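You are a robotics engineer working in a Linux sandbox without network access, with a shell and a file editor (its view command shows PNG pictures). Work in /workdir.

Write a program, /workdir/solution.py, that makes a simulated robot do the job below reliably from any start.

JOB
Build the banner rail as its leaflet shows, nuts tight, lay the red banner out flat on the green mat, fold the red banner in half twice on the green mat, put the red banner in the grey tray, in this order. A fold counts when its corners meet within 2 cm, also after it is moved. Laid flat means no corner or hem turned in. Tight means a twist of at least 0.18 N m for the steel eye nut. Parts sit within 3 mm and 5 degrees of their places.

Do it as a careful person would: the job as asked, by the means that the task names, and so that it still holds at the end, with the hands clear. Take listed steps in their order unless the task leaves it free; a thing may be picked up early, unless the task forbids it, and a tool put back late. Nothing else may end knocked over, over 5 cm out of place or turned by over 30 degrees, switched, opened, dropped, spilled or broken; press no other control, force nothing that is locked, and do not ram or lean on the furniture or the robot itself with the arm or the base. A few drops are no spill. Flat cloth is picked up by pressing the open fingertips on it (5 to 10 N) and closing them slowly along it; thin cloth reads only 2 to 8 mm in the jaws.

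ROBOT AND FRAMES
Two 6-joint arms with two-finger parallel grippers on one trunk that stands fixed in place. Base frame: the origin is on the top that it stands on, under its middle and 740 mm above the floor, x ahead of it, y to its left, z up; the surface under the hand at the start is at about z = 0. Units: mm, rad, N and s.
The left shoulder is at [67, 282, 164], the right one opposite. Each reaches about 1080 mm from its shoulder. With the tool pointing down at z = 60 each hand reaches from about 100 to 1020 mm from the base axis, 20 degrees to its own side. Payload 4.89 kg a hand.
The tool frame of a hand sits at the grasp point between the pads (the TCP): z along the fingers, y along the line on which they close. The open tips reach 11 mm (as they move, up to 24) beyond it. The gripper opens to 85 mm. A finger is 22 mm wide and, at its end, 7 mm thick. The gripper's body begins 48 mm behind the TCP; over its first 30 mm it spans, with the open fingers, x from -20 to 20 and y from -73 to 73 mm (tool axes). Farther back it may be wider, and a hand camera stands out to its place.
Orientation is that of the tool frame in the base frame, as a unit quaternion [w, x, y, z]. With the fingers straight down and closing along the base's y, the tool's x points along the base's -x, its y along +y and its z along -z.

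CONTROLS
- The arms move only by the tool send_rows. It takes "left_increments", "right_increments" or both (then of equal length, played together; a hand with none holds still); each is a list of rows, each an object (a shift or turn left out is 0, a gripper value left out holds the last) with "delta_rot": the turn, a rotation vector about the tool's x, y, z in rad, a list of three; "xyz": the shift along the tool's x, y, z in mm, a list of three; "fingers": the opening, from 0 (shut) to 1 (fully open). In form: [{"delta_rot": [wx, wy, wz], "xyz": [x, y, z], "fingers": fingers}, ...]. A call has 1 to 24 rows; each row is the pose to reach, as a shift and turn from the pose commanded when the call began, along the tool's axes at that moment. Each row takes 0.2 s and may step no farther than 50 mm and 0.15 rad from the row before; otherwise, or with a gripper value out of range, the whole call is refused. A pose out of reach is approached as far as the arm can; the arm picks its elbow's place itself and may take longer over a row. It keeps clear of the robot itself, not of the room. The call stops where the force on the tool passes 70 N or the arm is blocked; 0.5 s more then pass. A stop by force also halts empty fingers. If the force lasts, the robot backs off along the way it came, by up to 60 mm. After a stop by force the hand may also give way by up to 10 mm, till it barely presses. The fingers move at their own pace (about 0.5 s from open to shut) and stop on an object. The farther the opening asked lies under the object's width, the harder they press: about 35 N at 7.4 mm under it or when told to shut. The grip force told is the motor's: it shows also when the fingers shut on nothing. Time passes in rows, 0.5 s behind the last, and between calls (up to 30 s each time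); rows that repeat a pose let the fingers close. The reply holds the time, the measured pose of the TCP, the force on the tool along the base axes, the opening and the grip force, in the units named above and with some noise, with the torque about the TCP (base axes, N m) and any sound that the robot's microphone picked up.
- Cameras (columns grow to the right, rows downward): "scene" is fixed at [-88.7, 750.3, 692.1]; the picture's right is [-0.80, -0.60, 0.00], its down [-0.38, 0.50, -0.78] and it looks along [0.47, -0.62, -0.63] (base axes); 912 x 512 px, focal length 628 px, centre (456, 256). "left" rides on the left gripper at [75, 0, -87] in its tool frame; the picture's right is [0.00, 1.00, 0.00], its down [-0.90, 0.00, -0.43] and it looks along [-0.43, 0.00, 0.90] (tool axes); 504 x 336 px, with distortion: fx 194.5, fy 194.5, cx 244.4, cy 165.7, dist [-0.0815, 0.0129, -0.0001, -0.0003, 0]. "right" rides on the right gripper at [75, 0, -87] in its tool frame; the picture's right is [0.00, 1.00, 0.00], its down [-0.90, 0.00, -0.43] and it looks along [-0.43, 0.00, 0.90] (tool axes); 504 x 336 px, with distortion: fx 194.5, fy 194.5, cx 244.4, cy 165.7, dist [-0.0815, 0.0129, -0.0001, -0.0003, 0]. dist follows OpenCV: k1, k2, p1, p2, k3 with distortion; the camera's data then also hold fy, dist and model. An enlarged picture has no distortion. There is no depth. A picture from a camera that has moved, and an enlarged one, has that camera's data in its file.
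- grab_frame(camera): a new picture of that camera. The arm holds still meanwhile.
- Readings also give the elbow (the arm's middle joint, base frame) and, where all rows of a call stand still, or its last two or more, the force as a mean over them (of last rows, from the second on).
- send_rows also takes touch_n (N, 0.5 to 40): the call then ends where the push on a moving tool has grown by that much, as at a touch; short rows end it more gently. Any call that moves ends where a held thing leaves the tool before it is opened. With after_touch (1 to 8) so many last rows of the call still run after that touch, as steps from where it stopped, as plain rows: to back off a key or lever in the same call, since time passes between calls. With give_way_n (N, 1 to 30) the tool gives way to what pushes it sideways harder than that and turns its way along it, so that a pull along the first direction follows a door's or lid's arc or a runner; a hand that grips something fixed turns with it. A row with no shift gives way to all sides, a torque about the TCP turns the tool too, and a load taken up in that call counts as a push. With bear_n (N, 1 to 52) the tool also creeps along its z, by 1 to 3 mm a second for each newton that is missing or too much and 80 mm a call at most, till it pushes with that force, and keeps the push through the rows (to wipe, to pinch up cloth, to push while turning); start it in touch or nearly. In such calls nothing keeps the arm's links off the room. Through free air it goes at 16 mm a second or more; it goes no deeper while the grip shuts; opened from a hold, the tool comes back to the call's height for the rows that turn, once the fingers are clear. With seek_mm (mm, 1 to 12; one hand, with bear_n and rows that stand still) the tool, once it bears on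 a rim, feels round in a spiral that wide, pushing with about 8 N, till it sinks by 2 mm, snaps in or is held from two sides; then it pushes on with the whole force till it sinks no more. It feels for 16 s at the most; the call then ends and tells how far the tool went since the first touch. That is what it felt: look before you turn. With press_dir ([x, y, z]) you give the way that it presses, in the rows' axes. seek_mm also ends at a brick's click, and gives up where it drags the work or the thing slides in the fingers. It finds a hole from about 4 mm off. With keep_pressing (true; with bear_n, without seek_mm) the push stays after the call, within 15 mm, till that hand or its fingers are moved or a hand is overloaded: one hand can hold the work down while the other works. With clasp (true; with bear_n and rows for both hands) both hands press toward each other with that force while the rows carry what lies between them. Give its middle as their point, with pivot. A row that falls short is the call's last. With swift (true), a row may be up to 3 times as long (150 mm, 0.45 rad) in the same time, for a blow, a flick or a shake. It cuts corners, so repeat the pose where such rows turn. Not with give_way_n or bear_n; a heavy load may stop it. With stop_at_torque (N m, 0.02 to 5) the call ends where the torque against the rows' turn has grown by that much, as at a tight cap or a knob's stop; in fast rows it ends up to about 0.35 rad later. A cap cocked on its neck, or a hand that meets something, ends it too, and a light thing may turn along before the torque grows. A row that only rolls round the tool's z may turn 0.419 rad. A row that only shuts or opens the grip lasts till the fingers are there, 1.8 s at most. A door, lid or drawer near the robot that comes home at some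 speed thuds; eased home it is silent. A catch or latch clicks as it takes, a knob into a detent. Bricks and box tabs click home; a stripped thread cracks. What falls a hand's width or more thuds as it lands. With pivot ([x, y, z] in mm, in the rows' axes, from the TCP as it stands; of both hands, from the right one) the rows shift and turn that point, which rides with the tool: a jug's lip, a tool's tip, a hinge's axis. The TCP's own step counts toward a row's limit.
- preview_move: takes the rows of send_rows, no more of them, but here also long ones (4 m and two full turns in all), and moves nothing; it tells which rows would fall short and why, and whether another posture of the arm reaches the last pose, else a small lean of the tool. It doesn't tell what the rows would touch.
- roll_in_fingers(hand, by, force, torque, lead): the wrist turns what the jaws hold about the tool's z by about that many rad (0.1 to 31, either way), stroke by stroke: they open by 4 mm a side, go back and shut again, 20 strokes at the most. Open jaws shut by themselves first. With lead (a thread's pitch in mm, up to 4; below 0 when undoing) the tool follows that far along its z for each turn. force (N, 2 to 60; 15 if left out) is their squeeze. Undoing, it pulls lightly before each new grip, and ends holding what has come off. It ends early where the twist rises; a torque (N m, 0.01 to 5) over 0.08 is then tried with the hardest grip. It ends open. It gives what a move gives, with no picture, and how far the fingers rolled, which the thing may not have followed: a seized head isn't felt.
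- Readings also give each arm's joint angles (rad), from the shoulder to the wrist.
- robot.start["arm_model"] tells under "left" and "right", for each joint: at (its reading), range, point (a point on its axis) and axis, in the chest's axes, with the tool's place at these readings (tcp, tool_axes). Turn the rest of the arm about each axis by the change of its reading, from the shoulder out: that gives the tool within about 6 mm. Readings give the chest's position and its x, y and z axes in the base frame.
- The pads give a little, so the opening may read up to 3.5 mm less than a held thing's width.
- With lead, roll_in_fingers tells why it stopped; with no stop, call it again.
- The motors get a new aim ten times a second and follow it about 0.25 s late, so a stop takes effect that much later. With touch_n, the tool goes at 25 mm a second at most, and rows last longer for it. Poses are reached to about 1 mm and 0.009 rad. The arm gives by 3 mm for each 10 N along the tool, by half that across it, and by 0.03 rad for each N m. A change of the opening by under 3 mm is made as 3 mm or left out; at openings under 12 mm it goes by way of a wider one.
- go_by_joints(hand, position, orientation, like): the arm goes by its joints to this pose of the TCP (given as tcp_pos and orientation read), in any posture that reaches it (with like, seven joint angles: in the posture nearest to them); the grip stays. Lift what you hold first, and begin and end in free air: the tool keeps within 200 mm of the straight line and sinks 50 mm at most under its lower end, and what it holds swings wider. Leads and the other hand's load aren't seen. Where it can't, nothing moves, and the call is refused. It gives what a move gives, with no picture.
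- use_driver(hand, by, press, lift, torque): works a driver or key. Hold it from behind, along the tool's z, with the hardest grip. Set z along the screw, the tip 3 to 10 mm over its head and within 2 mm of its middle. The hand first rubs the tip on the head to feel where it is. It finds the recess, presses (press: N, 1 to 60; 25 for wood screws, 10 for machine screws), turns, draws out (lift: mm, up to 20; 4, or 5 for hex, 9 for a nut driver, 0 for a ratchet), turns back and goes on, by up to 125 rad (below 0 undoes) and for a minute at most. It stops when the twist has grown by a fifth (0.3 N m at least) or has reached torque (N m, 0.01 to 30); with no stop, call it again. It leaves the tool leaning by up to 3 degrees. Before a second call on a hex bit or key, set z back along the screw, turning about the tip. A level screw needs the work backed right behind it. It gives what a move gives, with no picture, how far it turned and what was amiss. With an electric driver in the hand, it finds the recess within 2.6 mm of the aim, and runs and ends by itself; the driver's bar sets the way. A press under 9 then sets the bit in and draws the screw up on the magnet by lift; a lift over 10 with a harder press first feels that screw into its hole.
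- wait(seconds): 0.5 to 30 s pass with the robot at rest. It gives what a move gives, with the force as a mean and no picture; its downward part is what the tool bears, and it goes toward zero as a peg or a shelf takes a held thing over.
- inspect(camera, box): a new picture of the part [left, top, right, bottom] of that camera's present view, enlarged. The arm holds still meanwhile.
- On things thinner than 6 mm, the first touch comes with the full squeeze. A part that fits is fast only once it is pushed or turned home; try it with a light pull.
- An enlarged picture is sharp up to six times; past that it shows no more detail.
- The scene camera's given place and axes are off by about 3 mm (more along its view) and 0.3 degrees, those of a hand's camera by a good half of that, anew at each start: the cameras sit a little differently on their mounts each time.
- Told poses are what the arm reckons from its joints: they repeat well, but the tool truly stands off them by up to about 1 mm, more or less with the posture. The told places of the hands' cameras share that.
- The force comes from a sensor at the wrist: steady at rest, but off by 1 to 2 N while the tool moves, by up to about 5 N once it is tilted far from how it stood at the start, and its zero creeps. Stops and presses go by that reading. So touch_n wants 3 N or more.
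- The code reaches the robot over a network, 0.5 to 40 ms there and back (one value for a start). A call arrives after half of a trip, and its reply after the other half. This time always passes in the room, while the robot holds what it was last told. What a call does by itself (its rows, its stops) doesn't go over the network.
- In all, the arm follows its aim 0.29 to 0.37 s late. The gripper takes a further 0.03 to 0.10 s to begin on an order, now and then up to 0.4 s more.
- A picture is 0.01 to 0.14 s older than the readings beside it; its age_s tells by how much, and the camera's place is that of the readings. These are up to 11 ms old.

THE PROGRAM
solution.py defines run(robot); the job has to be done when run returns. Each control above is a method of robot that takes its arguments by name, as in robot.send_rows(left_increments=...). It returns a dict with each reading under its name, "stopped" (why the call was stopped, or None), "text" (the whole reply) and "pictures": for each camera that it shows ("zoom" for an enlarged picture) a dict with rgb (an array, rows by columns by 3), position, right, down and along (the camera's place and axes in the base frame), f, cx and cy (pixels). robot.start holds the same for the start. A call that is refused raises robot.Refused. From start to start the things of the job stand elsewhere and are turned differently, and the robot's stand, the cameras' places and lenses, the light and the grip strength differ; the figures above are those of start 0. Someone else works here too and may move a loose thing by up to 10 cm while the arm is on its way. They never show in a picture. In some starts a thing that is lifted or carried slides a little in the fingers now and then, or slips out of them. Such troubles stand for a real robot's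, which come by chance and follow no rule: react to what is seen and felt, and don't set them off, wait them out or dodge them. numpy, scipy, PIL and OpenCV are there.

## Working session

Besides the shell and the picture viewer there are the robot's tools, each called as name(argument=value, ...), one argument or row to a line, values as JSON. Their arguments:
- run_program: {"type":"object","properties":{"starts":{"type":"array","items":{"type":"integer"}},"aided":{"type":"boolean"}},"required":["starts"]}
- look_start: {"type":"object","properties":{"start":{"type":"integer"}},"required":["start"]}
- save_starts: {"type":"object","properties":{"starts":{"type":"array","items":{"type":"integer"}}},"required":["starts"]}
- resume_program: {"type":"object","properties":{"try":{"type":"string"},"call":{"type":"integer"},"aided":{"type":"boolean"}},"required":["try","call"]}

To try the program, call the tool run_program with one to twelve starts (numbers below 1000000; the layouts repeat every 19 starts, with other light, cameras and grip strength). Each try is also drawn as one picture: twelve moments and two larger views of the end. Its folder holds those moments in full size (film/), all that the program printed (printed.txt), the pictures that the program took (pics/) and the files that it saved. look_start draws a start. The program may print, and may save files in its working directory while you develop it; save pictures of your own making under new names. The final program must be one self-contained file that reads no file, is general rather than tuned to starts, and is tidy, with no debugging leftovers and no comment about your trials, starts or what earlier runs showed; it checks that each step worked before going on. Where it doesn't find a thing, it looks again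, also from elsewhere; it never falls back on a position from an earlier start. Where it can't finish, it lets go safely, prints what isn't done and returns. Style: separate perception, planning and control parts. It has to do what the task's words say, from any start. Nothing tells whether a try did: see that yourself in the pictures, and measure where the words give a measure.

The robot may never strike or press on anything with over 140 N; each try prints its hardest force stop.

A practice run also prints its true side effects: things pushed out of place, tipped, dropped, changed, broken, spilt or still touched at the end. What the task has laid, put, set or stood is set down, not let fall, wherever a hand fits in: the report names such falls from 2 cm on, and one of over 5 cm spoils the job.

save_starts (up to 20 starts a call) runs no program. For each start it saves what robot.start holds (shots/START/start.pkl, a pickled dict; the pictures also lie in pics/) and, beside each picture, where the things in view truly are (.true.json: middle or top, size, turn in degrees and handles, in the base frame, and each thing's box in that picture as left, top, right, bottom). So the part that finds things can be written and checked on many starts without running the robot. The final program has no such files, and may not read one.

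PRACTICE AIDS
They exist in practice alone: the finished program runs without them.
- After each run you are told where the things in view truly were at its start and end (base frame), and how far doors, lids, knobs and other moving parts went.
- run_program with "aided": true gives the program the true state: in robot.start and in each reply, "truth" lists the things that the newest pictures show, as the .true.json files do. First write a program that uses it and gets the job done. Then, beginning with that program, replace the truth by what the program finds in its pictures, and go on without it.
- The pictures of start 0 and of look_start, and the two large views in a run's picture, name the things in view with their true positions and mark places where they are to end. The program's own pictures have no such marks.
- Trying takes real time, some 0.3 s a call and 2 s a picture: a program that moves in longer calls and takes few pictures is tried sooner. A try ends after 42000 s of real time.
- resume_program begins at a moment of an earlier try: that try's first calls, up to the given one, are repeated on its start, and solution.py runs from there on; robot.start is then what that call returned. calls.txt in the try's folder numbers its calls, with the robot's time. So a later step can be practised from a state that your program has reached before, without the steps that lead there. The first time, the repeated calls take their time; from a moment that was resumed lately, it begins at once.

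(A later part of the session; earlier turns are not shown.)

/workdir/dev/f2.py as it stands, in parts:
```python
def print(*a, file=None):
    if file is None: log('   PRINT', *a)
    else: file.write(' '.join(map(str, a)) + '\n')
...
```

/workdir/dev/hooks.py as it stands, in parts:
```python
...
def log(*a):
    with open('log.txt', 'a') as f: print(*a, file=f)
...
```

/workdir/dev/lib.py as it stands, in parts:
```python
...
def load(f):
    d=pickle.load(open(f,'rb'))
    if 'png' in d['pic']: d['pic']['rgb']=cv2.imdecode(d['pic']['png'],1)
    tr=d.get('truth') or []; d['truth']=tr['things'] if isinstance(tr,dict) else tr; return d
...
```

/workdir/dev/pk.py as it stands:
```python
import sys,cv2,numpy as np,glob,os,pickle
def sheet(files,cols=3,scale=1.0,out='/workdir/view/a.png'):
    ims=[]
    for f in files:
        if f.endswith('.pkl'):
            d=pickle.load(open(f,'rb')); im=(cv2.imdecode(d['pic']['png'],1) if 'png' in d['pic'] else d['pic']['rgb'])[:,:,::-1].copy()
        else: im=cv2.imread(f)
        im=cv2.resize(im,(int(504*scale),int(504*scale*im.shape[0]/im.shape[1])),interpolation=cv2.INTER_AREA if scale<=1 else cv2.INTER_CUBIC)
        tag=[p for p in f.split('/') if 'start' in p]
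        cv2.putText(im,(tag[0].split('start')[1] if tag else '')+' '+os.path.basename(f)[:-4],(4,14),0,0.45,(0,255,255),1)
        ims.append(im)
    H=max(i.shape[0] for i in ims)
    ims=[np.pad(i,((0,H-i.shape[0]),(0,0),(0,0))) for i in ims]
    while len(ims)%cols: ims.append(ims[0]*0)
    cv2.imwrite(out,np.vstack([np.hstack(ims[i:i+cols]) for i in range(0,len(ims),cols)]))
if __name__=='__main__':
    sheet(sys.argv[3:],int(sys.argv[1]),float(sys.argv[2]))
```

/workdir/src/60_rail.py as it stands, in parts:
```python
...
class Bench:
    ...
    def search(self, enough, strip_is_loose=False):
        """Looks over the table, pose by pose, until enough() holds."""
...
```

```bash
cd /workdir && F="runs/054_start191/006 runs/055_start228/022 runs/055_start233/027 runs/055_start241/022 runs/055_start243/022 runs/052_start191/006 runs/056_start267/024 runs/053_start191/006 runs/055_start240/020 runs/056_start248/022 runs/056_start281/020 runs/056_start250/022"; python dev/pk.py 4 0.9 $(for f in $F; do echo ${f}_survey.pkl; done); for f in $F runs/055_start231/022; do d=$(dirname $f); echo $d $(grep "END/S" $d/log.txt | tail -1) $(grep -A2 "END/S" $d/log.txt | grep "= sheet" | tail -1| cut -c11-110) $(grep "C tray" $d/log.txt | tail -1 | cut -c10-80); done
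```

```text
runs/054_start191 = END/S12 (507,-601,13) (504,-604,5) (505,-611,6) (500,-607,8) open 0.24 top 40.
runs/055_start228 = END/S15 sides (216.2,114.5,228.0,146.5) gaps (4.5,2.8,3.1,2.4) dents (2.8,1.8,6.6,1.4) skew 7 (446.6,-624.7 (449,-617,9) (445,-622,5) (445,-626,7) (438,-627,8) open 0.25 top 34.0
runs/055_start233 = END/S11 sides (212.4,111.0,231.1,146.7) gaps (0.8,2.6,3.2,1.8) dents (2.9,10.3,9.8,1.4) skew 2 (457.6,-611. (451,-615,10) (457,-615,9) (458,-616,5) (458,-608,12) open 0.24 top 45
runs/055_start241 = END/S12 sides (215.4,130.5,221.8,137.9) gaps (4.5,3.2,2.7,2.1) dents (2.0,3.2,4.6,1.7) skew 1 (458.6,-638.3 (455,-637,11) (453,-647,5) (454,-642,9) (452,-642,11) open 0.26 top 29
runs/055_start243 = END/S8 sides (214.9,131.3,225.7,140.3) gaps (0.4,5.3,3.8,4.4) dents (2.2,1.2,3.5,0.6) skew 13 (610.2,-561. (612,-558,10) (612,-564,5) (615,-563,8) (609,-563,9) open 0.26 top 29.
runs/052_start191 = END/S19 (502,-617,12) (492,-631,5) (495,-629,6) (489,-628,8) open 0.27 top 29.
runs/056_start267 = END/S21 sides (225.9,122.8,223.6,144.4) gaps (3.4,3.1,3.3,3.4) dents (3.0,2.6,4.2,1.5) skew 14 (534.1,-616. (519,-607,31) (519,-609,11) (524,-615,12) (518,-614,13) open 0.26 top
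runs/053_start191 = END/S24 (512,-616,10) (502,-637,5) (506,-635,6) (501,-631,8) open 0.26 top 27.
runs/055_start240 = END/S28 sides (222.6,133.0,221.8,137.9) gaps (11.3,3.0,1.8,2.5) dents (3.5,2.1,6.3,1.3) skew 2 (535.6,-652. (536,-637,10) (518,-658,5) (526,-649,7) (528,-643,8) open 0.26 top 32.
runs/056_start248 = END/S31 sides (232.2,141.7,216.8,137.2) gaps (21.2,2.5,2.6,1.3) dents (3.3,3.5,4.0,1.5) skew 15 (541.4,-625 (532,-599,21) (521,-612,5) (525,-618,5) (521,-623,5) open 0.26 top 36.
runs/056_start281 = END/S35 sides (217.8,144.3,219.9,137.4) gaps (1.6,0.5,3.6,1.1) dents (2.0,2.3,4.6,2.2) skew 6 (628.0,-569.5 (614,-538,17) (624,-566,5) (622,-570,12) (611,-573,17) open 0.28 top 2
runs/056_start250 = END/S169 sides (215.3,124.4,227.7,162.2) gaps (1.4,6.0,9.1,1.2) dents (10.1,23.7,18.0,1.3) skew 37 (551.5,-6 (551,-664,8) (384,-645,5) (544,-698,5) (538,-691,8) open 0.26 top 51.0
runs/055_start231 = END/S167 sides (297.8,157.9,182.5,141.1) gaps (8.6,0.9,5.6,1.3) dents (5.7,35.8,10.7,3.3) skew 136 (629.0,-6 (544,-658,13) (378,-644,5) (542,-661,5) (538,-666,8) open 0.21 top 36.
```

View /workdir/view/a.png

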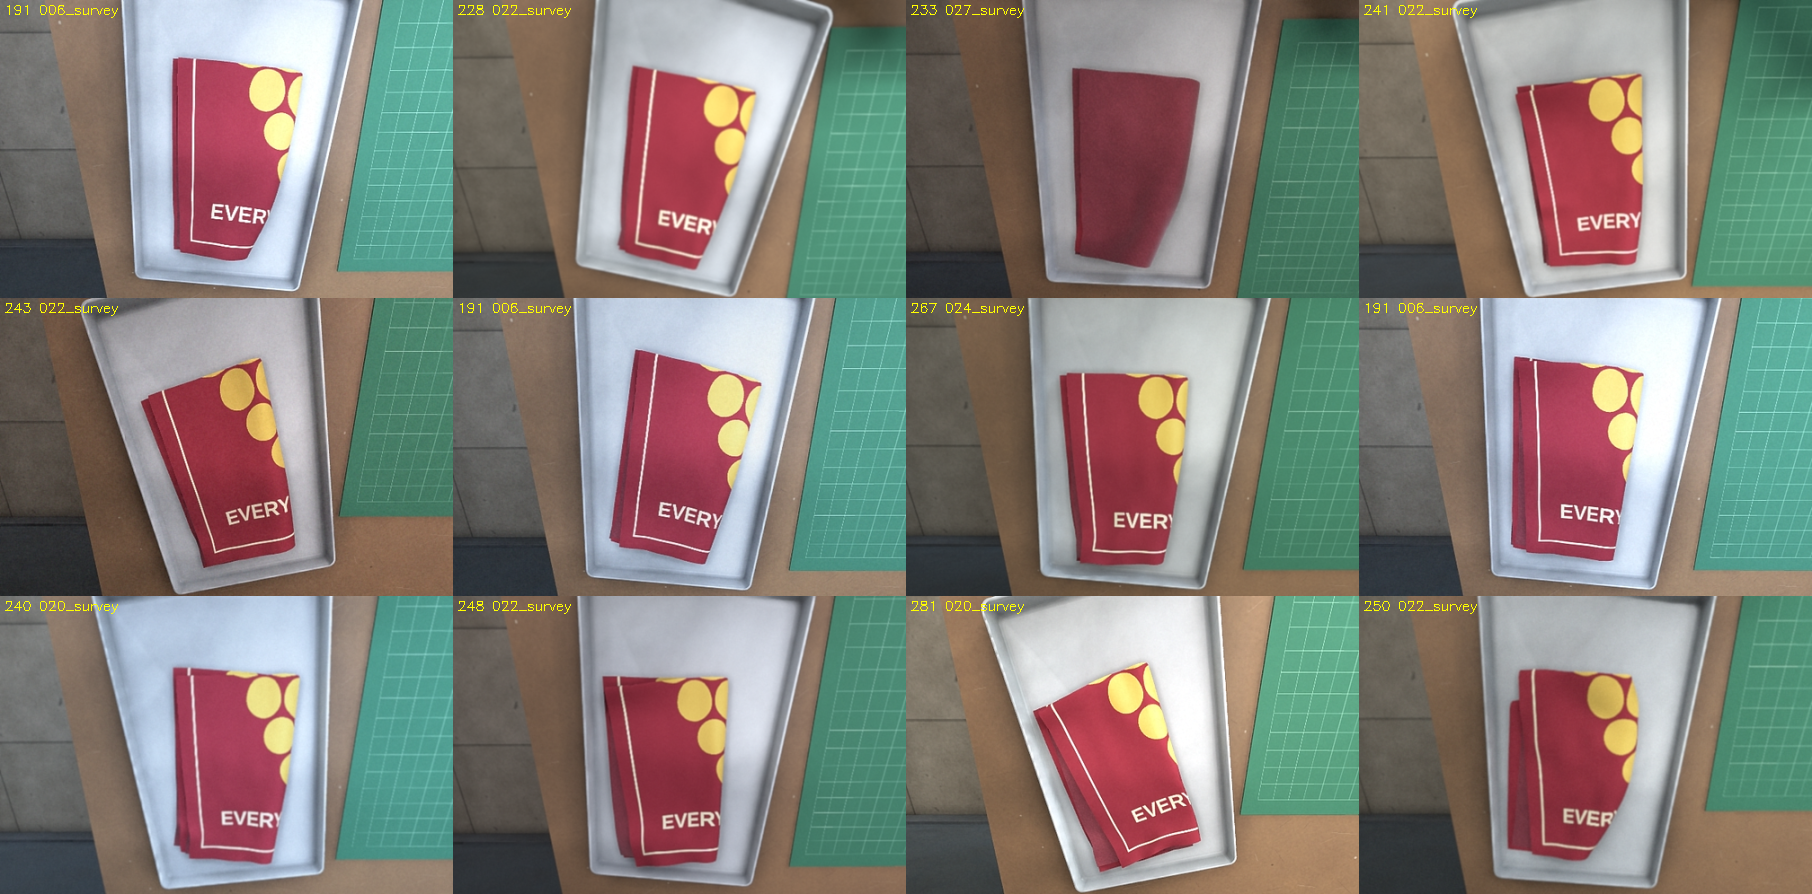

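```bash
cd /workdir && for r in 056_start245 056_start267; do echo == $r; grep -n "STOP" runs/$r/log.txt | grep -v "changed by as much" | cut -c1-230; done; grep -h "STOP" runs/05[56]*/log.txt runs/03[789]*/log.txt | grep -v "changed by as much" | awk '{print $3}' | sort | uniq -c; n=$(grep -n "STOP" runs/056_start245/log.txt | grep -v "changed by as much" | head -1 | cut -d: -f1); sed -n $((n-8)),$((n+4))p runs/056_start245/log.txt | cut -c1-220;  n=$(grep -n "STOP" runs/056_start267/log.txt | grep -v "changed by as much" | head -1 | cut -d: -f1); sed -n $((n-8)),$((n+4))p runs/056_start267/log.txt | cut -c1-220
```

```text
== 056_start245
== 056_start267
100:65 100.9 rise<slide  l(205.0,130.2,68.1) F(-0.4,0.4,-0.3) T-0.07 j0.86 w29.6 r(215.6,-219.3,69.5) F(-0.1,0.1,-0.9) T0.03 j0.27 w29.9 STOP the held thing left the tool; the commanded p
      1 carry<draw_out
      4 press<slide
      3 rise<pinch
      1 rise<slide
   C survey (516,161,5) (245,159,4) (248,-227,4) (504,-272,10) open 0.98 top 21.0
   = STEP survey area 0.99/o0.98
   = sheet sides (439.9,283.4,422.5,267.0) gaps (4.6,2.5,23.2,0.8) dents (6.6,2.9,24.1,12.3) skew 4 (528.0,163.5) (244.6,161.1) (246.9,-261.3) (513.5,-276.1)
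   = slide r(309.3,-224.8)+(-99.8,5.6) l(307.4,125.8)+(-99.8,5.6)
61 94.2 come_over<come_down  l(269.5,126.1,105.1) F(-0.5,0.5,0.0) T-0.04 j0.70 w29.9 r(333.5,-224.8,104.5) F(0.2,0.4,-0.6) T0.06 j0.17 w29.9 
62   pic 015_expect_unmoved
63 95.6 come_down<slide  l(295.1,126.3,34.8) F(-0.7,0.5,0.2) T-0.04 j0.65 w29.9 r(317.1,-225.2,34.6) F(0.2,-0.2,0.2) T0.04 j0.18 w29.9 
64 99.8 press<slide bear_n=8 l(205.8,129.6,27.4) F(9.3,1.2,26.8) T-0.12 j0.87 w32.5 r(215.7,-219.4,29.7) F(0.0,0.3,-0.1) T0.04 j0.27 w29.9 
65 100.9 rise<slide  l(205.0,130.2,68.1) F(-0.4,0.4,-0.3) T-0.07 j0.86 w29.6 r(215.6,-219.3,69.5) F(-0.1,0.1,-0.9) T0.03 j0.27 w29.9 STOP the held thing left the tool; the commanded p
   = slide r(368.5,-233.1)+(104.8,-5.8) l(366.6,117.6)+(104.8,-5.8)
66 103.4 come_over<come_down  l(365.6,117.9,101.9) F(0.0,-0.2,0.6) T0.00 j0.46 w29.6 r(367.9,-233.4,102.0) F(0.1,0.3,0.1) T0.02 j0.16 w29.9 
67 104.8 come_down<slide  l(365.4,117.4,31.9) F(0.0,-0.1,0.5) T0.01 j0.46 w29.6 r(368.7,-233.1,32.1) F(0.2,0.5,0.5) T0.03 j0.16 w29.9 
68 108.4 press<slide bear_n=8 l(470.0,111.5,27.8) F(-2.7,0.1,8.0) T0.00 j0.39 w29.6 r(473.4,-239.3,28.1) F(-2.8,0.9,8.0) T-0.01 j0.11 w29.9 grep: runs/056_start245/log.txt: No such file or directory
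grep: runs/056_start245/log.txt: No such file or directory
sed: invalid option -- '8'
Usage: sed [OPTION]... {script-only-if-no-other-script} [input-file]...

  -n, --quiet, --silent
                 suppress automatic printing of pattern space
      --debug
                 annotate program execution
  -e script, --expression=script
                 add the script to the commands to be executed
  -f script-file, --file=script-file
                 add the contents of script-file to the commands to be executed
  --follow-symlinks
                 follow symlinks when processing in place
  -i[SUFFIX], --in-place[=SUFFIX]
                 edit files in place (makes backup if SUFFIX supplied)
  -l N, --line-length=N
                 specify the desired line-wrap length for the 'l' command
  --posix
                 disable all GNU extensions.
  -E, -r, --regexp-extended
                 use extended regular expressions in the script
                 (for portability use POSIX -E).
  -s, --separate
                 consider files as separate rather than as a single,
                 continuous long stream.
      --sandbox
                 operate in sandbox mode (disable e/r/w commands).
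  -u, --unbuffered
                 load minimal amounts of data from the input files and flush
                 the output buffers more often
  -z, --null-data
                 separate lines by NUL characters
      --help     display this help and exit
      --version  output version information and exit

If no -e, --expression, -f, or --file option is given, then the first
non-option argument is taken as the sed script to interpret.  All
remaining arguments are names of input files; if no input files are
specified, then the standard input is read.

GNU sed home page: <https://www.gnu.org/software/sed/>.
General help using GNU software: <https://www.gnu.org/gethelp/>.
```

```bash
cd /workdir && ls runs | grep "^05[56]" | tr '\n' ' '; grep -H "press<slide.*STOP" runs/05[56]*/log.txt runs/03[6789]*/log.txt | cut -c1-260; for r in 055_start245 056_start267; do echo == $r; ls runs/$r | grep -v pkl | tr '\n' ' '; grep -i "force\|N" runs/$r/printed.txt | head -5; awk '{for(i=1;i<=NF;i++) if($i ~ /^F\(/){split(substr($i,3),a,/[,)]/); if(a[3]>15||a[3]<-15||a[1]>15||a[1]<-15) print}}' runs/$r/log.txt | cut -c1-200; done
```

```text
055_start228 055_start229 055_start231 055_start232 055_start233 055_start238 055_start240 055_start241 055_start242 055_start243 055_start245 055_start246 056_start247 056_start248 056_start250 056_start259 056_start260 056_start262 056_start266 056_start267 056_start269 056_start278 056_start279 056_start281 runs/055_start245/log.txt:56 89.9 press<slide bear_n=8 l(279.1,139.6,29.5) F(0.4,0.0,1.5) T-0.01 j-1.05 w14.1 r(282.1,-244.2,29.8) F(0.4,-0.2,0.9) T-0.01 j0.18 w14.1 STOP the force on the tool passed its limit at 87 
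runs/055_start245/log.txt:63 98.4 press<slide bear_n=8 l(276.9,139.0,29.0) F(0.7,-0.3,1.2) T0.00 j-1.04 w14.1 r(281.6,-245.8,29.8) F(0.5,0.2,0.6) T-0.02 j0.17 w14.1 STOP the force on the tool passed its limit at 96 
runs/055_start245/log.txt:70 106.9 press<slide bear_n=8 l(277.1,140.0,29.6) F(-0.1,0.0,1.2) T0.01 j-1.05 w14.1 r(282.3,-245.6,29.2) F(-0.1,0.0,1.1) T-0.01 j0.17 w14.1 STOP the force on the tool passed its limit at 95 
runs/055_start245/log.txt:77 115.4 press<slide bear_n=8 l(276.7,141.4,29.4) F(0.7,0.0,0.6) T0.00 j-1.05 w14.1 r(280.1,-245.6,29.4) F(0.6,0.7,0.2) T-0.01 j0.17 w14.1 STOP the force on the tool passed its limit at 80 
== 055_start245
calls.txt film film.png log.txt pics printed.txt solution.py 96 146.4 press<pinch bear_n=7 l(268.7,97.0,28.6) F(-1.4,1.2,15.7) T0.03 j0.45 w2.5 r(254.0,-211.9,29.3) F(-2.4,-1.1,25.3) T-0.01 j0.25 w2.5 
96 146.4 press<pinch bear_n=7 l(268.7,97.0,28.6) F(-1.4,1.2,15.7) T0.03 j0.45 w2.5 r(254.0,-211.9,29.3) F(-2.4,-1.1,25.3) T-0.01 j0.25 w2.5 
== 056_start267
calls.txt film film.png log.txt pics printed.txt solution.py x_100_arch_right.png x_101_under_right.png x_103_clamped_right.png 64 99.8 press<slide bear_n=8 l(205.8,129.6,27.4) F(9.3,1.2,26.8) T-0.12 j0.87 w32.5 r(215.7,-219.4,29.7) F(0.0,0.3,-0.1) T0.04 j0.27 w29.9 
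```

```bash
cd /workdir && n=$(grep -n "^56 89.9" runs/055_start245/log.txt | cut -d: -f1); sed -n $((n-7)),$((n+16))p runs/055_start245/log.txt | cut -c1-220; sed -n 55,57p runs/055_start245/calls.txt | cut -c1-600; cat runs/056_start267/printed.txt | tail -5; grep -n "^ *64\b" runs/056_start267/calls.txt | cut -c1-500
```

```text
   C survey (526,170,5) (258,155,4) (254,-264,4) (527,-264,4) open 0.98 top 17.0
   = STEP survey area 1.00/o0.98
   = sheet sides (435.9,279.3,419.9,273.7) gaps (2.3,2.1,1.1,1.4) dents (8.6,4.6,11.8,3.1) skew 12 (538.6,172.7) (259.6,157.3) (262.9,-262.6) (536.6,-263.2)
   = slide l(278.0,138.8)+(-2.1,17.7) r(280.7,-244.9)+(-7.3,-0.4)
53 86.8 come_over<come_down  l(277.6,139.1,102.9) F(0.7,0.4,0.4) T0.00 j-1.05 w19.9 r(280.5,-244.3,103.2) F(0.5,0.0,0.0) T0.00 j0.18 w19.9 
54   pic 013_expect_unmoved
55 88.2 come_down<slide  l(278.4,139.0,32.8) F(0.7,-0.2,0.4) T0.01 j-1.05 w14.1 r(281.1,-244.6,32.9) F(0.6,0.0,0.2) T0.00 j0.18 w14.1 
56 89.9 press<slide bear_n=8 l(279.1,139.6,29.5) F(0.4,0.0,1.5) T-0.01 j-1.05 w14.1 r(282.1,-244.2,29.8) F(0.4,-0.2,0.9) T-0.01 j0.18 w14.1 STOP the force on the tool passed its limit at 87 
57 91.0 rise<slide  l(278.8,139.1,69.4) F(0.1,-0.6,0.0) T0.00 j-1.05 w14.1 r(281.7,-244.3,68.6) F(0.2,-0.2,-0.8) T-0.01 j0.18 w14.1 
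   = STR
58 93.2 look_over<survey  l(401.8,338.5,279.9) F(0.4,-0.2,-0.3) T-0.01 j-0.16 w44.1 r(351.7,-101.0,369.2) F(0.4,-0.1,-0.5) T-0.01 j0.52 w44.1 
59   pic 014_survey
   C survey (527,170,5) (257,156,4) (253,-265,4) (527,-264,4) open 0.98 top 16.0
   = STEP survey area 1.00/o0.98
   = sheet sides (434.6,280.6,421.3,274.0) gaps (2.5,2.5,0.2,1.2) dents (8.9,4.9,12.4,1.5) skew 10 (538.3,171.6) (258.0,158.2) (262.2,-263.1) (536.2,-263.0)
   = slide l(276.6,139.4)+(-0.7,16.4) r(279.4,-246.0)+(-7.0,-0.3)
60 95.4 come_over<come_down  l(276.5,138.8,102.7) F(0.6,-0.4,0.5) T0.00 j-1.04 w19.9 r(279.2,-246.2,102.6) F(0.7,0.1,0.2) T0.00 j0.17 w19.9 
61   pic 015_expect_unmoved
62 96.7 come_down<slide  l(276.7,139.1,32.8) F(0.4,0.3,0.4) T0.00 j-1.04 w14.1 r(280.1,-246.1,32.4) F(0.5,-0.2,0.5) T0.00 j0.17 w14.1 
63 98.4 press<slide bear_n=8 l(276.9,139.0,29.0) F(0.7,-0.3,1.2) T0.00 j-1.04 w14.1 r(281.6,-245.8,29.8) F(0.5,0.2,0.6) T-0.02 j0.17 w14.1 STOP the force on the tool passed its limit at 96 
64 99.5 rise<slide  l(276.6,139.0,69.1) F(0.0,0.2,-0.1) T0.00 j-1.04 w14.1 r(281.5,-245.9,68.8) F(0.3,-0.2,-0.7) T-0.01 j0.17 w14.1 
   = STR
65 101.6 look_over<survey  l(403.0,339.6,279.8) F(0.6,0.2,0.1) T-0.01 j-0.16 w44.1 r(351.4,-100.8,369.0) F(0.0,-0.1,-0.1) T-0.03 j0.51 w44.1 
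66   pic 016_survey
55 88.2 s send_rows
56 89.9 s send_rows
57 91.0 s send_rows
64:64 99.8 s send_rows
```

```bash
cd /workdir && python dev/pk.py 3 1.2 runs/055_start245/012_survey.pkl runs/055_start245/013_expect_unmoved.pkl runs/055_start245/014_survey.pkl; python - <<'E'
import pickle
d=pickle.load(open('/workdir/runs/055_start245/014_survey.pkl','rb'))
tr=d['truth']; tr=tr['things'] if isinstance(tr,dict) else tr
for t in tr: print(t['name'],t.get('centre'),t.get('top'))
E
```

```text
black clamp strip [303.0, 340.0, 5.0] None
white nylon spacer [214.0, 421.0, 5.0] None
white nylon spacer [422.0, 392.0, 5.0] None
steel eye nut [490.0, 322.0, 8.0] None
steel eye nut [407.0, 451.0, 8.0] None
red banner [395.0, -52.0, 4.0] None
green mat None [372.0, -100.0, 3.0]
grey tray None [475.0, -522.0, 4.0]
banner rail [372.0, 235.0, 29.0] None
banner rail leaflet [644.0, 200.0, 133.0] None
```

View /workdir/view/a.png

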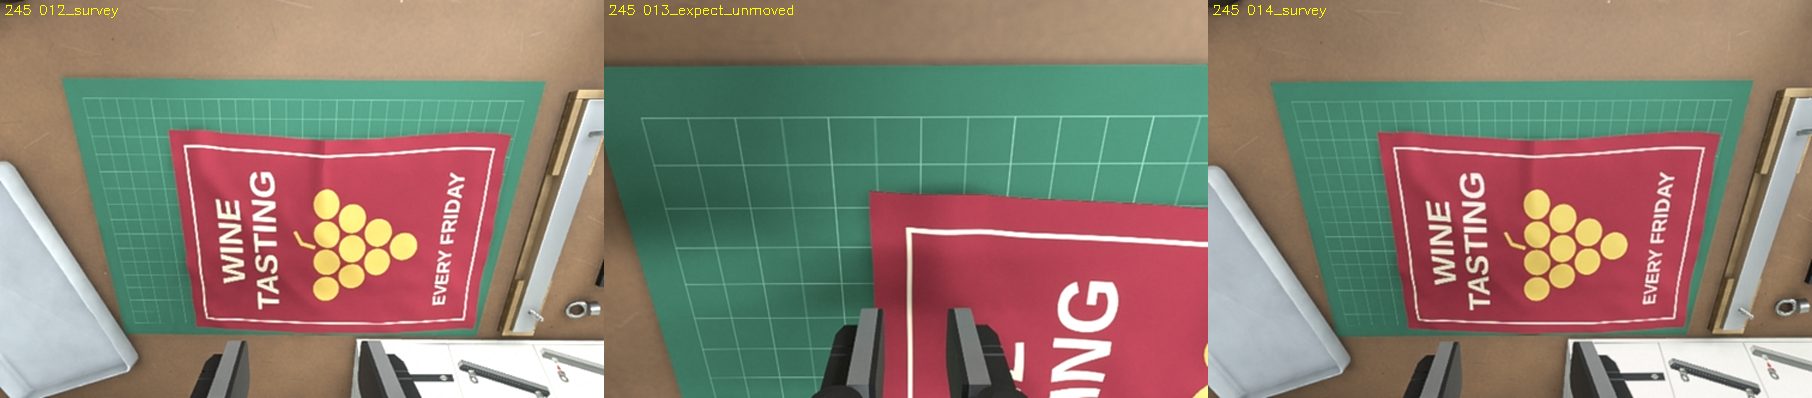

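```bash
cd /workdir && for f in runs/03[6789]*/log.txt runs/05[56]*/log.txt; do awk -v f=$(basename $(dirname $f)) '/C survey/{c=$0; if(want){print f, zs, hist, "-> " (nxt), c2; want=0}} /= (WIP|STR|SCR|PLA|HEM|COR)/{h=h" "$2} /= FLAT/{zs=c; gsub(/\([-0-9]+,[-0-9]+,/,"(",zs); sub(/ *C survey /,"",zs); n=split(h,a," "); hist=a[n-2]" "a[n-1]" "a[n]; fl=1} /STEP survey/{ if(fl){print f, zs, "|", hist, "|", $5; fl=0}}' $f; done | cut -c1-120
```

```text
036_start104 (4) (4) (4) (4) open 1.0 top 10.0 | COR SCR STR | 0.51/P5
036_start106 (4) (4) (4) (7) open 1.0 top 10.0 | COR COR STR | 0.52/P5
036_start109 (4) (6) (4) (4) open 0.99 top 19.0 |  COR STR | 0.52/P4
036_start110 (4) (5) (4) (7) open 1.0 top 9.0 |  COR STR | 0.52/P6
036_start110 (11) (8) (4) (5) open 0.99 top 11.0 | STR COR STR | 0.52/P4
036_start112 (4) (4) (4) (4) open 1.0 top 9.0 |  COR STR | 0.52/P5
036_start96 (4) (4) (4) (5) open 0.97 top 11.0 |   COR | 0.52/P8
036_start98 (6) (4) (4) (4) open 0.99 top 9.0 |  COR STR | 0.52/P6
037_start115 (4) (4) (4) (4) open 1.0 top 11.0 | STR STR STR | 0.52/P5
037_start116 (5) (4) (4) (4) open 0.99 top 10.0 | COR WIP STR | 0.51/P7
037_start126 (4) (9) (4) (4) open 0.98 top 11.0 |  COR WIP | 0.52/P4
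037_start128 (6) (4) (4) (7) open 1.0 top 10.0 | STR STR STR | 0.52/P7
037_start129 (4) (5) (8) (4) open 1.0 top 12.0 | HEM+1 WIP STR | 0.53/P8
037_start131 (4) (4) (4) (14) open 0.99 top 14.0 |  COR WIP | 0.52/P16
037_start145 (4) (4) (4) (13) open 1.0 top 13.0 | COR WIP STR | 0.52/P13
037_start146 (4) (4) (4) (21) open 1.0 top 21.0 | COR WIP STR | 0.53/P22
038_start153 (6) (4) (4) (4) open 0.98 top 12.0 | WIP PLA SCR | 0.41/P14
038_start155 (8) (5) (4) (4) open 0.99 top 10.0 | COR WIP STR | 0.37/P25
038_start164 (4) (8) (4) (14) open 1.0 top 14.0 | STR SCR PLA | 0.36/P17
038_start165 (4) (4) (4) (4) open 1.0 top 9.0 | PLA PLA STR | 0.43/P38
038_start166 (5) (5) (4) (4) open 1.0 top 8.0 | HEM+1 WIP STR | 0.37/P21
038_start167 (5) (5) (4) (4) open 1.0 top 11.0 | PLA STR STR | 0.50/P40
038_start169 (4) (4) (4) (4) open 0.99 top 10.0 | COR WIP PLA | 0.27/S12
038_start172 (4) (4) (4) (4) open 1.0 top 12.0 |  COR WIP | 0.43/P20
038_start183 (4) (4) (4) (4) open 0.99 top 13.0 |  COR WIP | 0.27/S10
038_start184 (4) (17) (4) (4) open 0.99 top 17.0 | HEM+1 WIP PLA | 0.27/S18
038_start186 (14) (4) (4) (4) open 1.0 top 14.0 | WIP STR SCR | 0.27/S18
039_start191 (4) (4) (4) (7) open 0.98 top 10.0 |  COR WIP | 0.27/S16
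039_start193 (7) (4) (4) (4) open 1.0 top 11.0 | SCR PLA STR | 0.51/P5
039_start202 (4) (5) (4) (6) open 1.0 top 14.0 | PLA STR STR | 0.27/S25
039_start203 (4) (4) (4) (4) open 1.0 top 11.0 | PLA STR SCR | 0.53/P5
039_start204 (16) (4) (4) (4) open 1.0 top 16.0 | COR WIP STR | 0.52/P3
039_start205 (6) (5) (11) (4) open 1.0 top 11.0 | HEM-1 WIP STR | 0.26/S22
039_start207 (8) (7) (7) (14) open 1.0 top 14.0 | COR WIP STR | 0.27/S23
039_start210 (7) (4) (4) (4) open 1.0 top 13.0 | STR STR STR | 0.27/S15
039_start221 (4) (8) (4) (16) open 1.0 top 16.0 | COR WIP PLA | 0.28/S29
039_start224 (4) (6) (16) (24) open 1.0 top 24.0 |  COR WIP | 0.27/S27
039_start226 (6) (4) (6) (4) open 1.0 top 10.0 | WIP STR SCR | 0.27/S14
055_start228 (4) (4) (4) (4) open 0.98 top 14.0 | COR WIP STR | 0.27/S15
055_start229 (4) (4) (4) (4) open 1.0 top 9.0 | COR WIP STR | 0.27/S13
055_start231 (14) (4) (4) (4) open 1.0 top 14.0 | COR WIP STR | 0.27/S12
055_start232 (4) (16) (7) (20) open 0.99 top 20.0 | COR WIP STR | 0.27/S29
055_start233 (7) (10) (4) (5) open 0.99 top 10.0 | COR WIP STR | 0.26/S15
055_start240 (4) (4) (4) (4) open 0.98 top 12.0 |  COR WIP | 0.27/S10
055_start241 (4) (7) (4) (4) open 1.0 top 9.0 | COR WIP STR | 0.27/S12
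055_start243 (4) (4) (6) (11) open 0.99 top 11.0 | COR WIP STR | 0.27/S9
055_start245 (5) (4) (4) (6) open 1.0 top 11.0 | HEM+1 HEM-1 WIP | 0.27/S15
056_start248 (4) (4) (4) (6) open 1.0 top 9.0 | COR WIP STR | 0.27/S12
056_start250 (5) (4) (4) (4) open 1.0 top 8.0 | COR WIP STR | 0.27/S13
056_start267 (4) (4) (4) (10) open 1.0 top 12.0 | WIP STR SCR | 0.27/S13
056_start278 (4) (4) (4) (4) open 0.98 top 13.0 | COR HEM+1 WIP | 0.27/S15
056_start279 (4) (5) (5) (4) open 0.98 top 10.0 |  COR WIP | 0.41/P10
056_start281 (4) (4) (7) (4) open 1.0 top 10.0 |  COR WIP | 0.27/S11
```

```bash
cd /workdir && cat > /tmp/ears.py <<'E'
import re,glob
import numpy as np
for f in sorted(glob.glob('runs/03[789]*/log.txt')+glob.glob('runs/05[56]*/log.txt')):
    seq=[];act=''
    for l in open(f):
        if 'C survey' in l:
            c=np.array([[float(x) for x in t.split(',')] for t in re.findall(r'\(([-0-9.,]+)\)',l)])
            seq.append([act,c,None]); act=''
        m=re.match(r'   = (WIP|STR|SCR|PLA|HEM|COR|FLAT)',l)
        if m: act+=m.group(1)
        m=re.search(r'= sheet.*gaps \(([-0-9.,]+)\)',l)
        if m and seq and seq[-1][2] is None: seq[-1][2]=m.group(1)
    for i,(a,c,g) in enumerate(seq):
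        if a=='WIP' and len(c)==4 and (max(seq[i-1][1][:,2])>11 or max(c[:,2])>11):
            s=f.split('/')[1][4:]
            j=i
            out='%s %s g%s'%(s,seq[i-1][1][:,2].astype(int),seq[i-1][2])
            while j<len(seq) and seq[j][0] in('WIP','STR','PLA','SCR') and j<i+2:
                out+=' -%s> %s g%s'%(seq[j][0],seq[j][1][:,2].astype(int),seq[j][2]); j+=1
            print(re.sub(r'\.\d','',out))
E
python /tmp/ears.py
```

```text
start127 [ 4 13  6  4] g4,0,3,17 -WIP> [ 4 17  6  4] g3,0,2,17 -STR> [ 3 19  4  4] g4,0,0,17
start131 [ 4  4  4 16] g1,4,2,8 -WIP> [ 4  4  4 14] g1,3,1,0
start134 [ 4 10 14  4] g2,1,1,24 -WIP> [ 3 10  9  5] g1,1,1,28 -STR> [ 4 11  9  4] g3,1,0,25
start145 [ 4  4  4 16] g1,0,1,7 -WIP> [ 4  4  4 13] g1,1,1,2 -STR> [ 4  4  4 13] g1,1,4,1
start146 [ 4  4  4 22] g6,0,2,10 -WIP> [ 4  4  4 21] g10,1,2,0 -STR> [ 4  4  4 21] g5,0,1,1
start164 [ 4  4  4 16] g3,9,1,8 -WIP> [ 4  5  4 14] g5,5,2,2 -PLA> [ 4  5  4 13] g2,5,4,1
start193 [12  4  4  4] g1,6,0,18 -WIP> [12  4  9  4] g2,5,5,18 -STR> [13  4  4  4] g1,5,1,17
start203 [12  4  4  4] g0,20,2,1 -WIP> [12  4  4  4] g0,16,2,1 -STR> [19  4  4  4] g2,16,2,1
start204 [15  4  4  4] g3,0,1,2 -WIP> [16  4  4  4] g2,1,1,2 -STR> [16  4  4  4] g2,0,1,2
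start205 [ 5  5 17  4] g2,1,1,2 -WIP> [ 5  5 15  4] g1,1,1,2 -STR> [ 6  5 11  4] g2,0,2,2
start207 [ 8  7  6 16] g3,0,0,8 -WIP> [ 8  8  7 14] g2,0,0,2 -STR> [ 8  7  7 14] g2,0,0,2
start221 [ 4  7  4 20] g2,1,1,2 -WIP> [ 4  8  5 15] g2,1,2,2 -PLA> [ 4  8  4 16] g2,0,2,2
start224 [ 4  6  6 21] g3,1,5,17 -WIP> [ 4  6 16 24] g2,0,4,1
start231 [12  4  4  4] g1,2,2,0 -WIP> [13  4  4  4] g0,1,0,1 -STR> [14  4  4  4] g0,0,3,2
start232 [ 4 11  4 20] g5,1,1,5 -WIP> [ 4 11  4 20] g6,2,1,4 -STR> [ 4 16  7 20] g5,0,1,3
start233 [ 7 12  4  5] g0,1,0,2 -WIP> [ 7 10  4  5] g1,0,1,2 -STR> [ 7 10  4  5] g1,1,1,1
start242 [ 4  5  4 14] g7,4,2,4 -WIP> [ 4  4  4 15] g1,1,1,5 -STR> [ 4  5  4 15] g1,2,1,2
```

```bash
cd /workdir && for r in 039_start221 039_start224 055_start232 039_start207 038_start184 055_start231; do echo == $r; awk '/C survey/{c=$0} /= FLAT/{print c; f=1} f&&/C laid/{print} f&&/= FOLD2/{print} f&&/STEP survey/{print c; exit}' runs/$r/log.txt | cut -c1-100; done
```

```text
== 039_start221
   C survey (518,107,4) (244,96,8) (248,-330,4) (521,-329,16) open 1.0 top 16.0
   C laid (529,-180,4) (252,-177,4) (251,-179,6) (524,-179,16) open 0.51 top 26.0
   = FOLD2
   C laid (251,-182,28) (267,-180,4) (266,-182,6) (241,-168,13) open 0.26 top 35.0
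   C laid (244,-180,6) (263,-179,4) (262,-179,6) (235,-170,4) open 0.27 top 31.0
   C survey (244,-180,6) (263,-179,4) (262,-179,6) (235,-170,4) open 0.27 top 21.0
== 039_start224
   C survey (528,134,4) (258,128,6) (264,-297,16) (523,-293,24) open 1.0 top 24.0
   C laid (525,-181,4) (250,-178,4) (252,-177,13) (517,-173,24) open 0.5 top 26.0
   = FOLD2
   C laid (256,-181,29) (266,-182,4) (267,-182,11) (246,-164,7) open 0.25 top 34.0
   C laid (245,-179,13) (259,-179,4) (260,-178,10) (235,-169,4) open 0.25 top 30.0
   C survey (245,-179,13) (259,-179,4) (260,-178,10) (235,-169,4) open 0.26 top 25.0
== 055_start232
   C survey (456,-332,4) (187,-315,16) (209,113,7) (469,91,20) open 0.99 top 20.0
   C laid (441,-181,4) (167,-180,17) (165,-182,4) (425,-160,4) open 0.51 top 25.0
   = FOLD2
   C laid (167,-179,22) (169,-181,10) (168,-181,4) (189,-172,27) open 0.26 top 31.0
   C laid (156,-174,8) (163,-180,6) (162,-180,4) (180,-169,23) open 0.25 top 30.0
   C survey (156,-174,8) (163,-180,6) (162,-180,4) (180,-169,23) open 0.25 top 23.0
== 039_start207
   C survey (520,170,8) (247,172,7) (245,-261,7) (517,-256,14) open 1.0 top 14.0
   C laid (526,-176,4) (250,-179,4) (248,-180,8) (521,-176,18) open 0.5 top 26.0
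   = FOLD2
   C laid (253,-177,22) (263,-183,4) (261,-183,8) (246,-165,9) open 0.25 top 34.0
   C laid (246,-174,12) (256,-180,4) (254,-180,8) (236,-168,4) open 0.25 top 31.0
   C survey (246,-174,12) (256,-180,4) (254,-181,8) (236,-168,4) open 0.25 top 27.0
== 038_start184
   C survey (459,109,4) (192,102,17) (183,-321,4) (460,-323,4) open 0.99 top 17.0
   C laid (478,-178,4) (205,-175,4) (193,-168,6) (471,-182,6) open 0.48 top 28.0
   = FOLD2
   C laid (204,-173,25) (214,-172,4) (202,-166,5) (199,-167,16) open 0.26 top 31.0
   C laid (201,-173,9) (213,-171,4) (201,-165,6) (196,-166,7) open 0.26 top 31.0
   C survey (201,-173,9) (213,-171,4) (202,-165,6) (196,-166,7) open 0.26 top 26.0
== 055_start231
   C survey (478,118,14) (205,129,4) (192,-306,4) (466,-311,4) open 1.0 top 14.0
   C laid (477,-178,4) (201,-179,4) (199,-180,6) (475,-180,4) open 0.5 top 27.0
   = FOLD2
   C laid (206,-178,24) (206,-179,4) (205,-180,6) (203,-173,21) open 0.25 top 31.0
   C laid (201,-177,15) (199,-176,4) (197,-175,6) (193,-169,10) open 0.27 top 31.0
   C survey (201,-177,15) (199,-176,4) (197,-175,6) (193,-169,10) open 0.27 top 21.0
```

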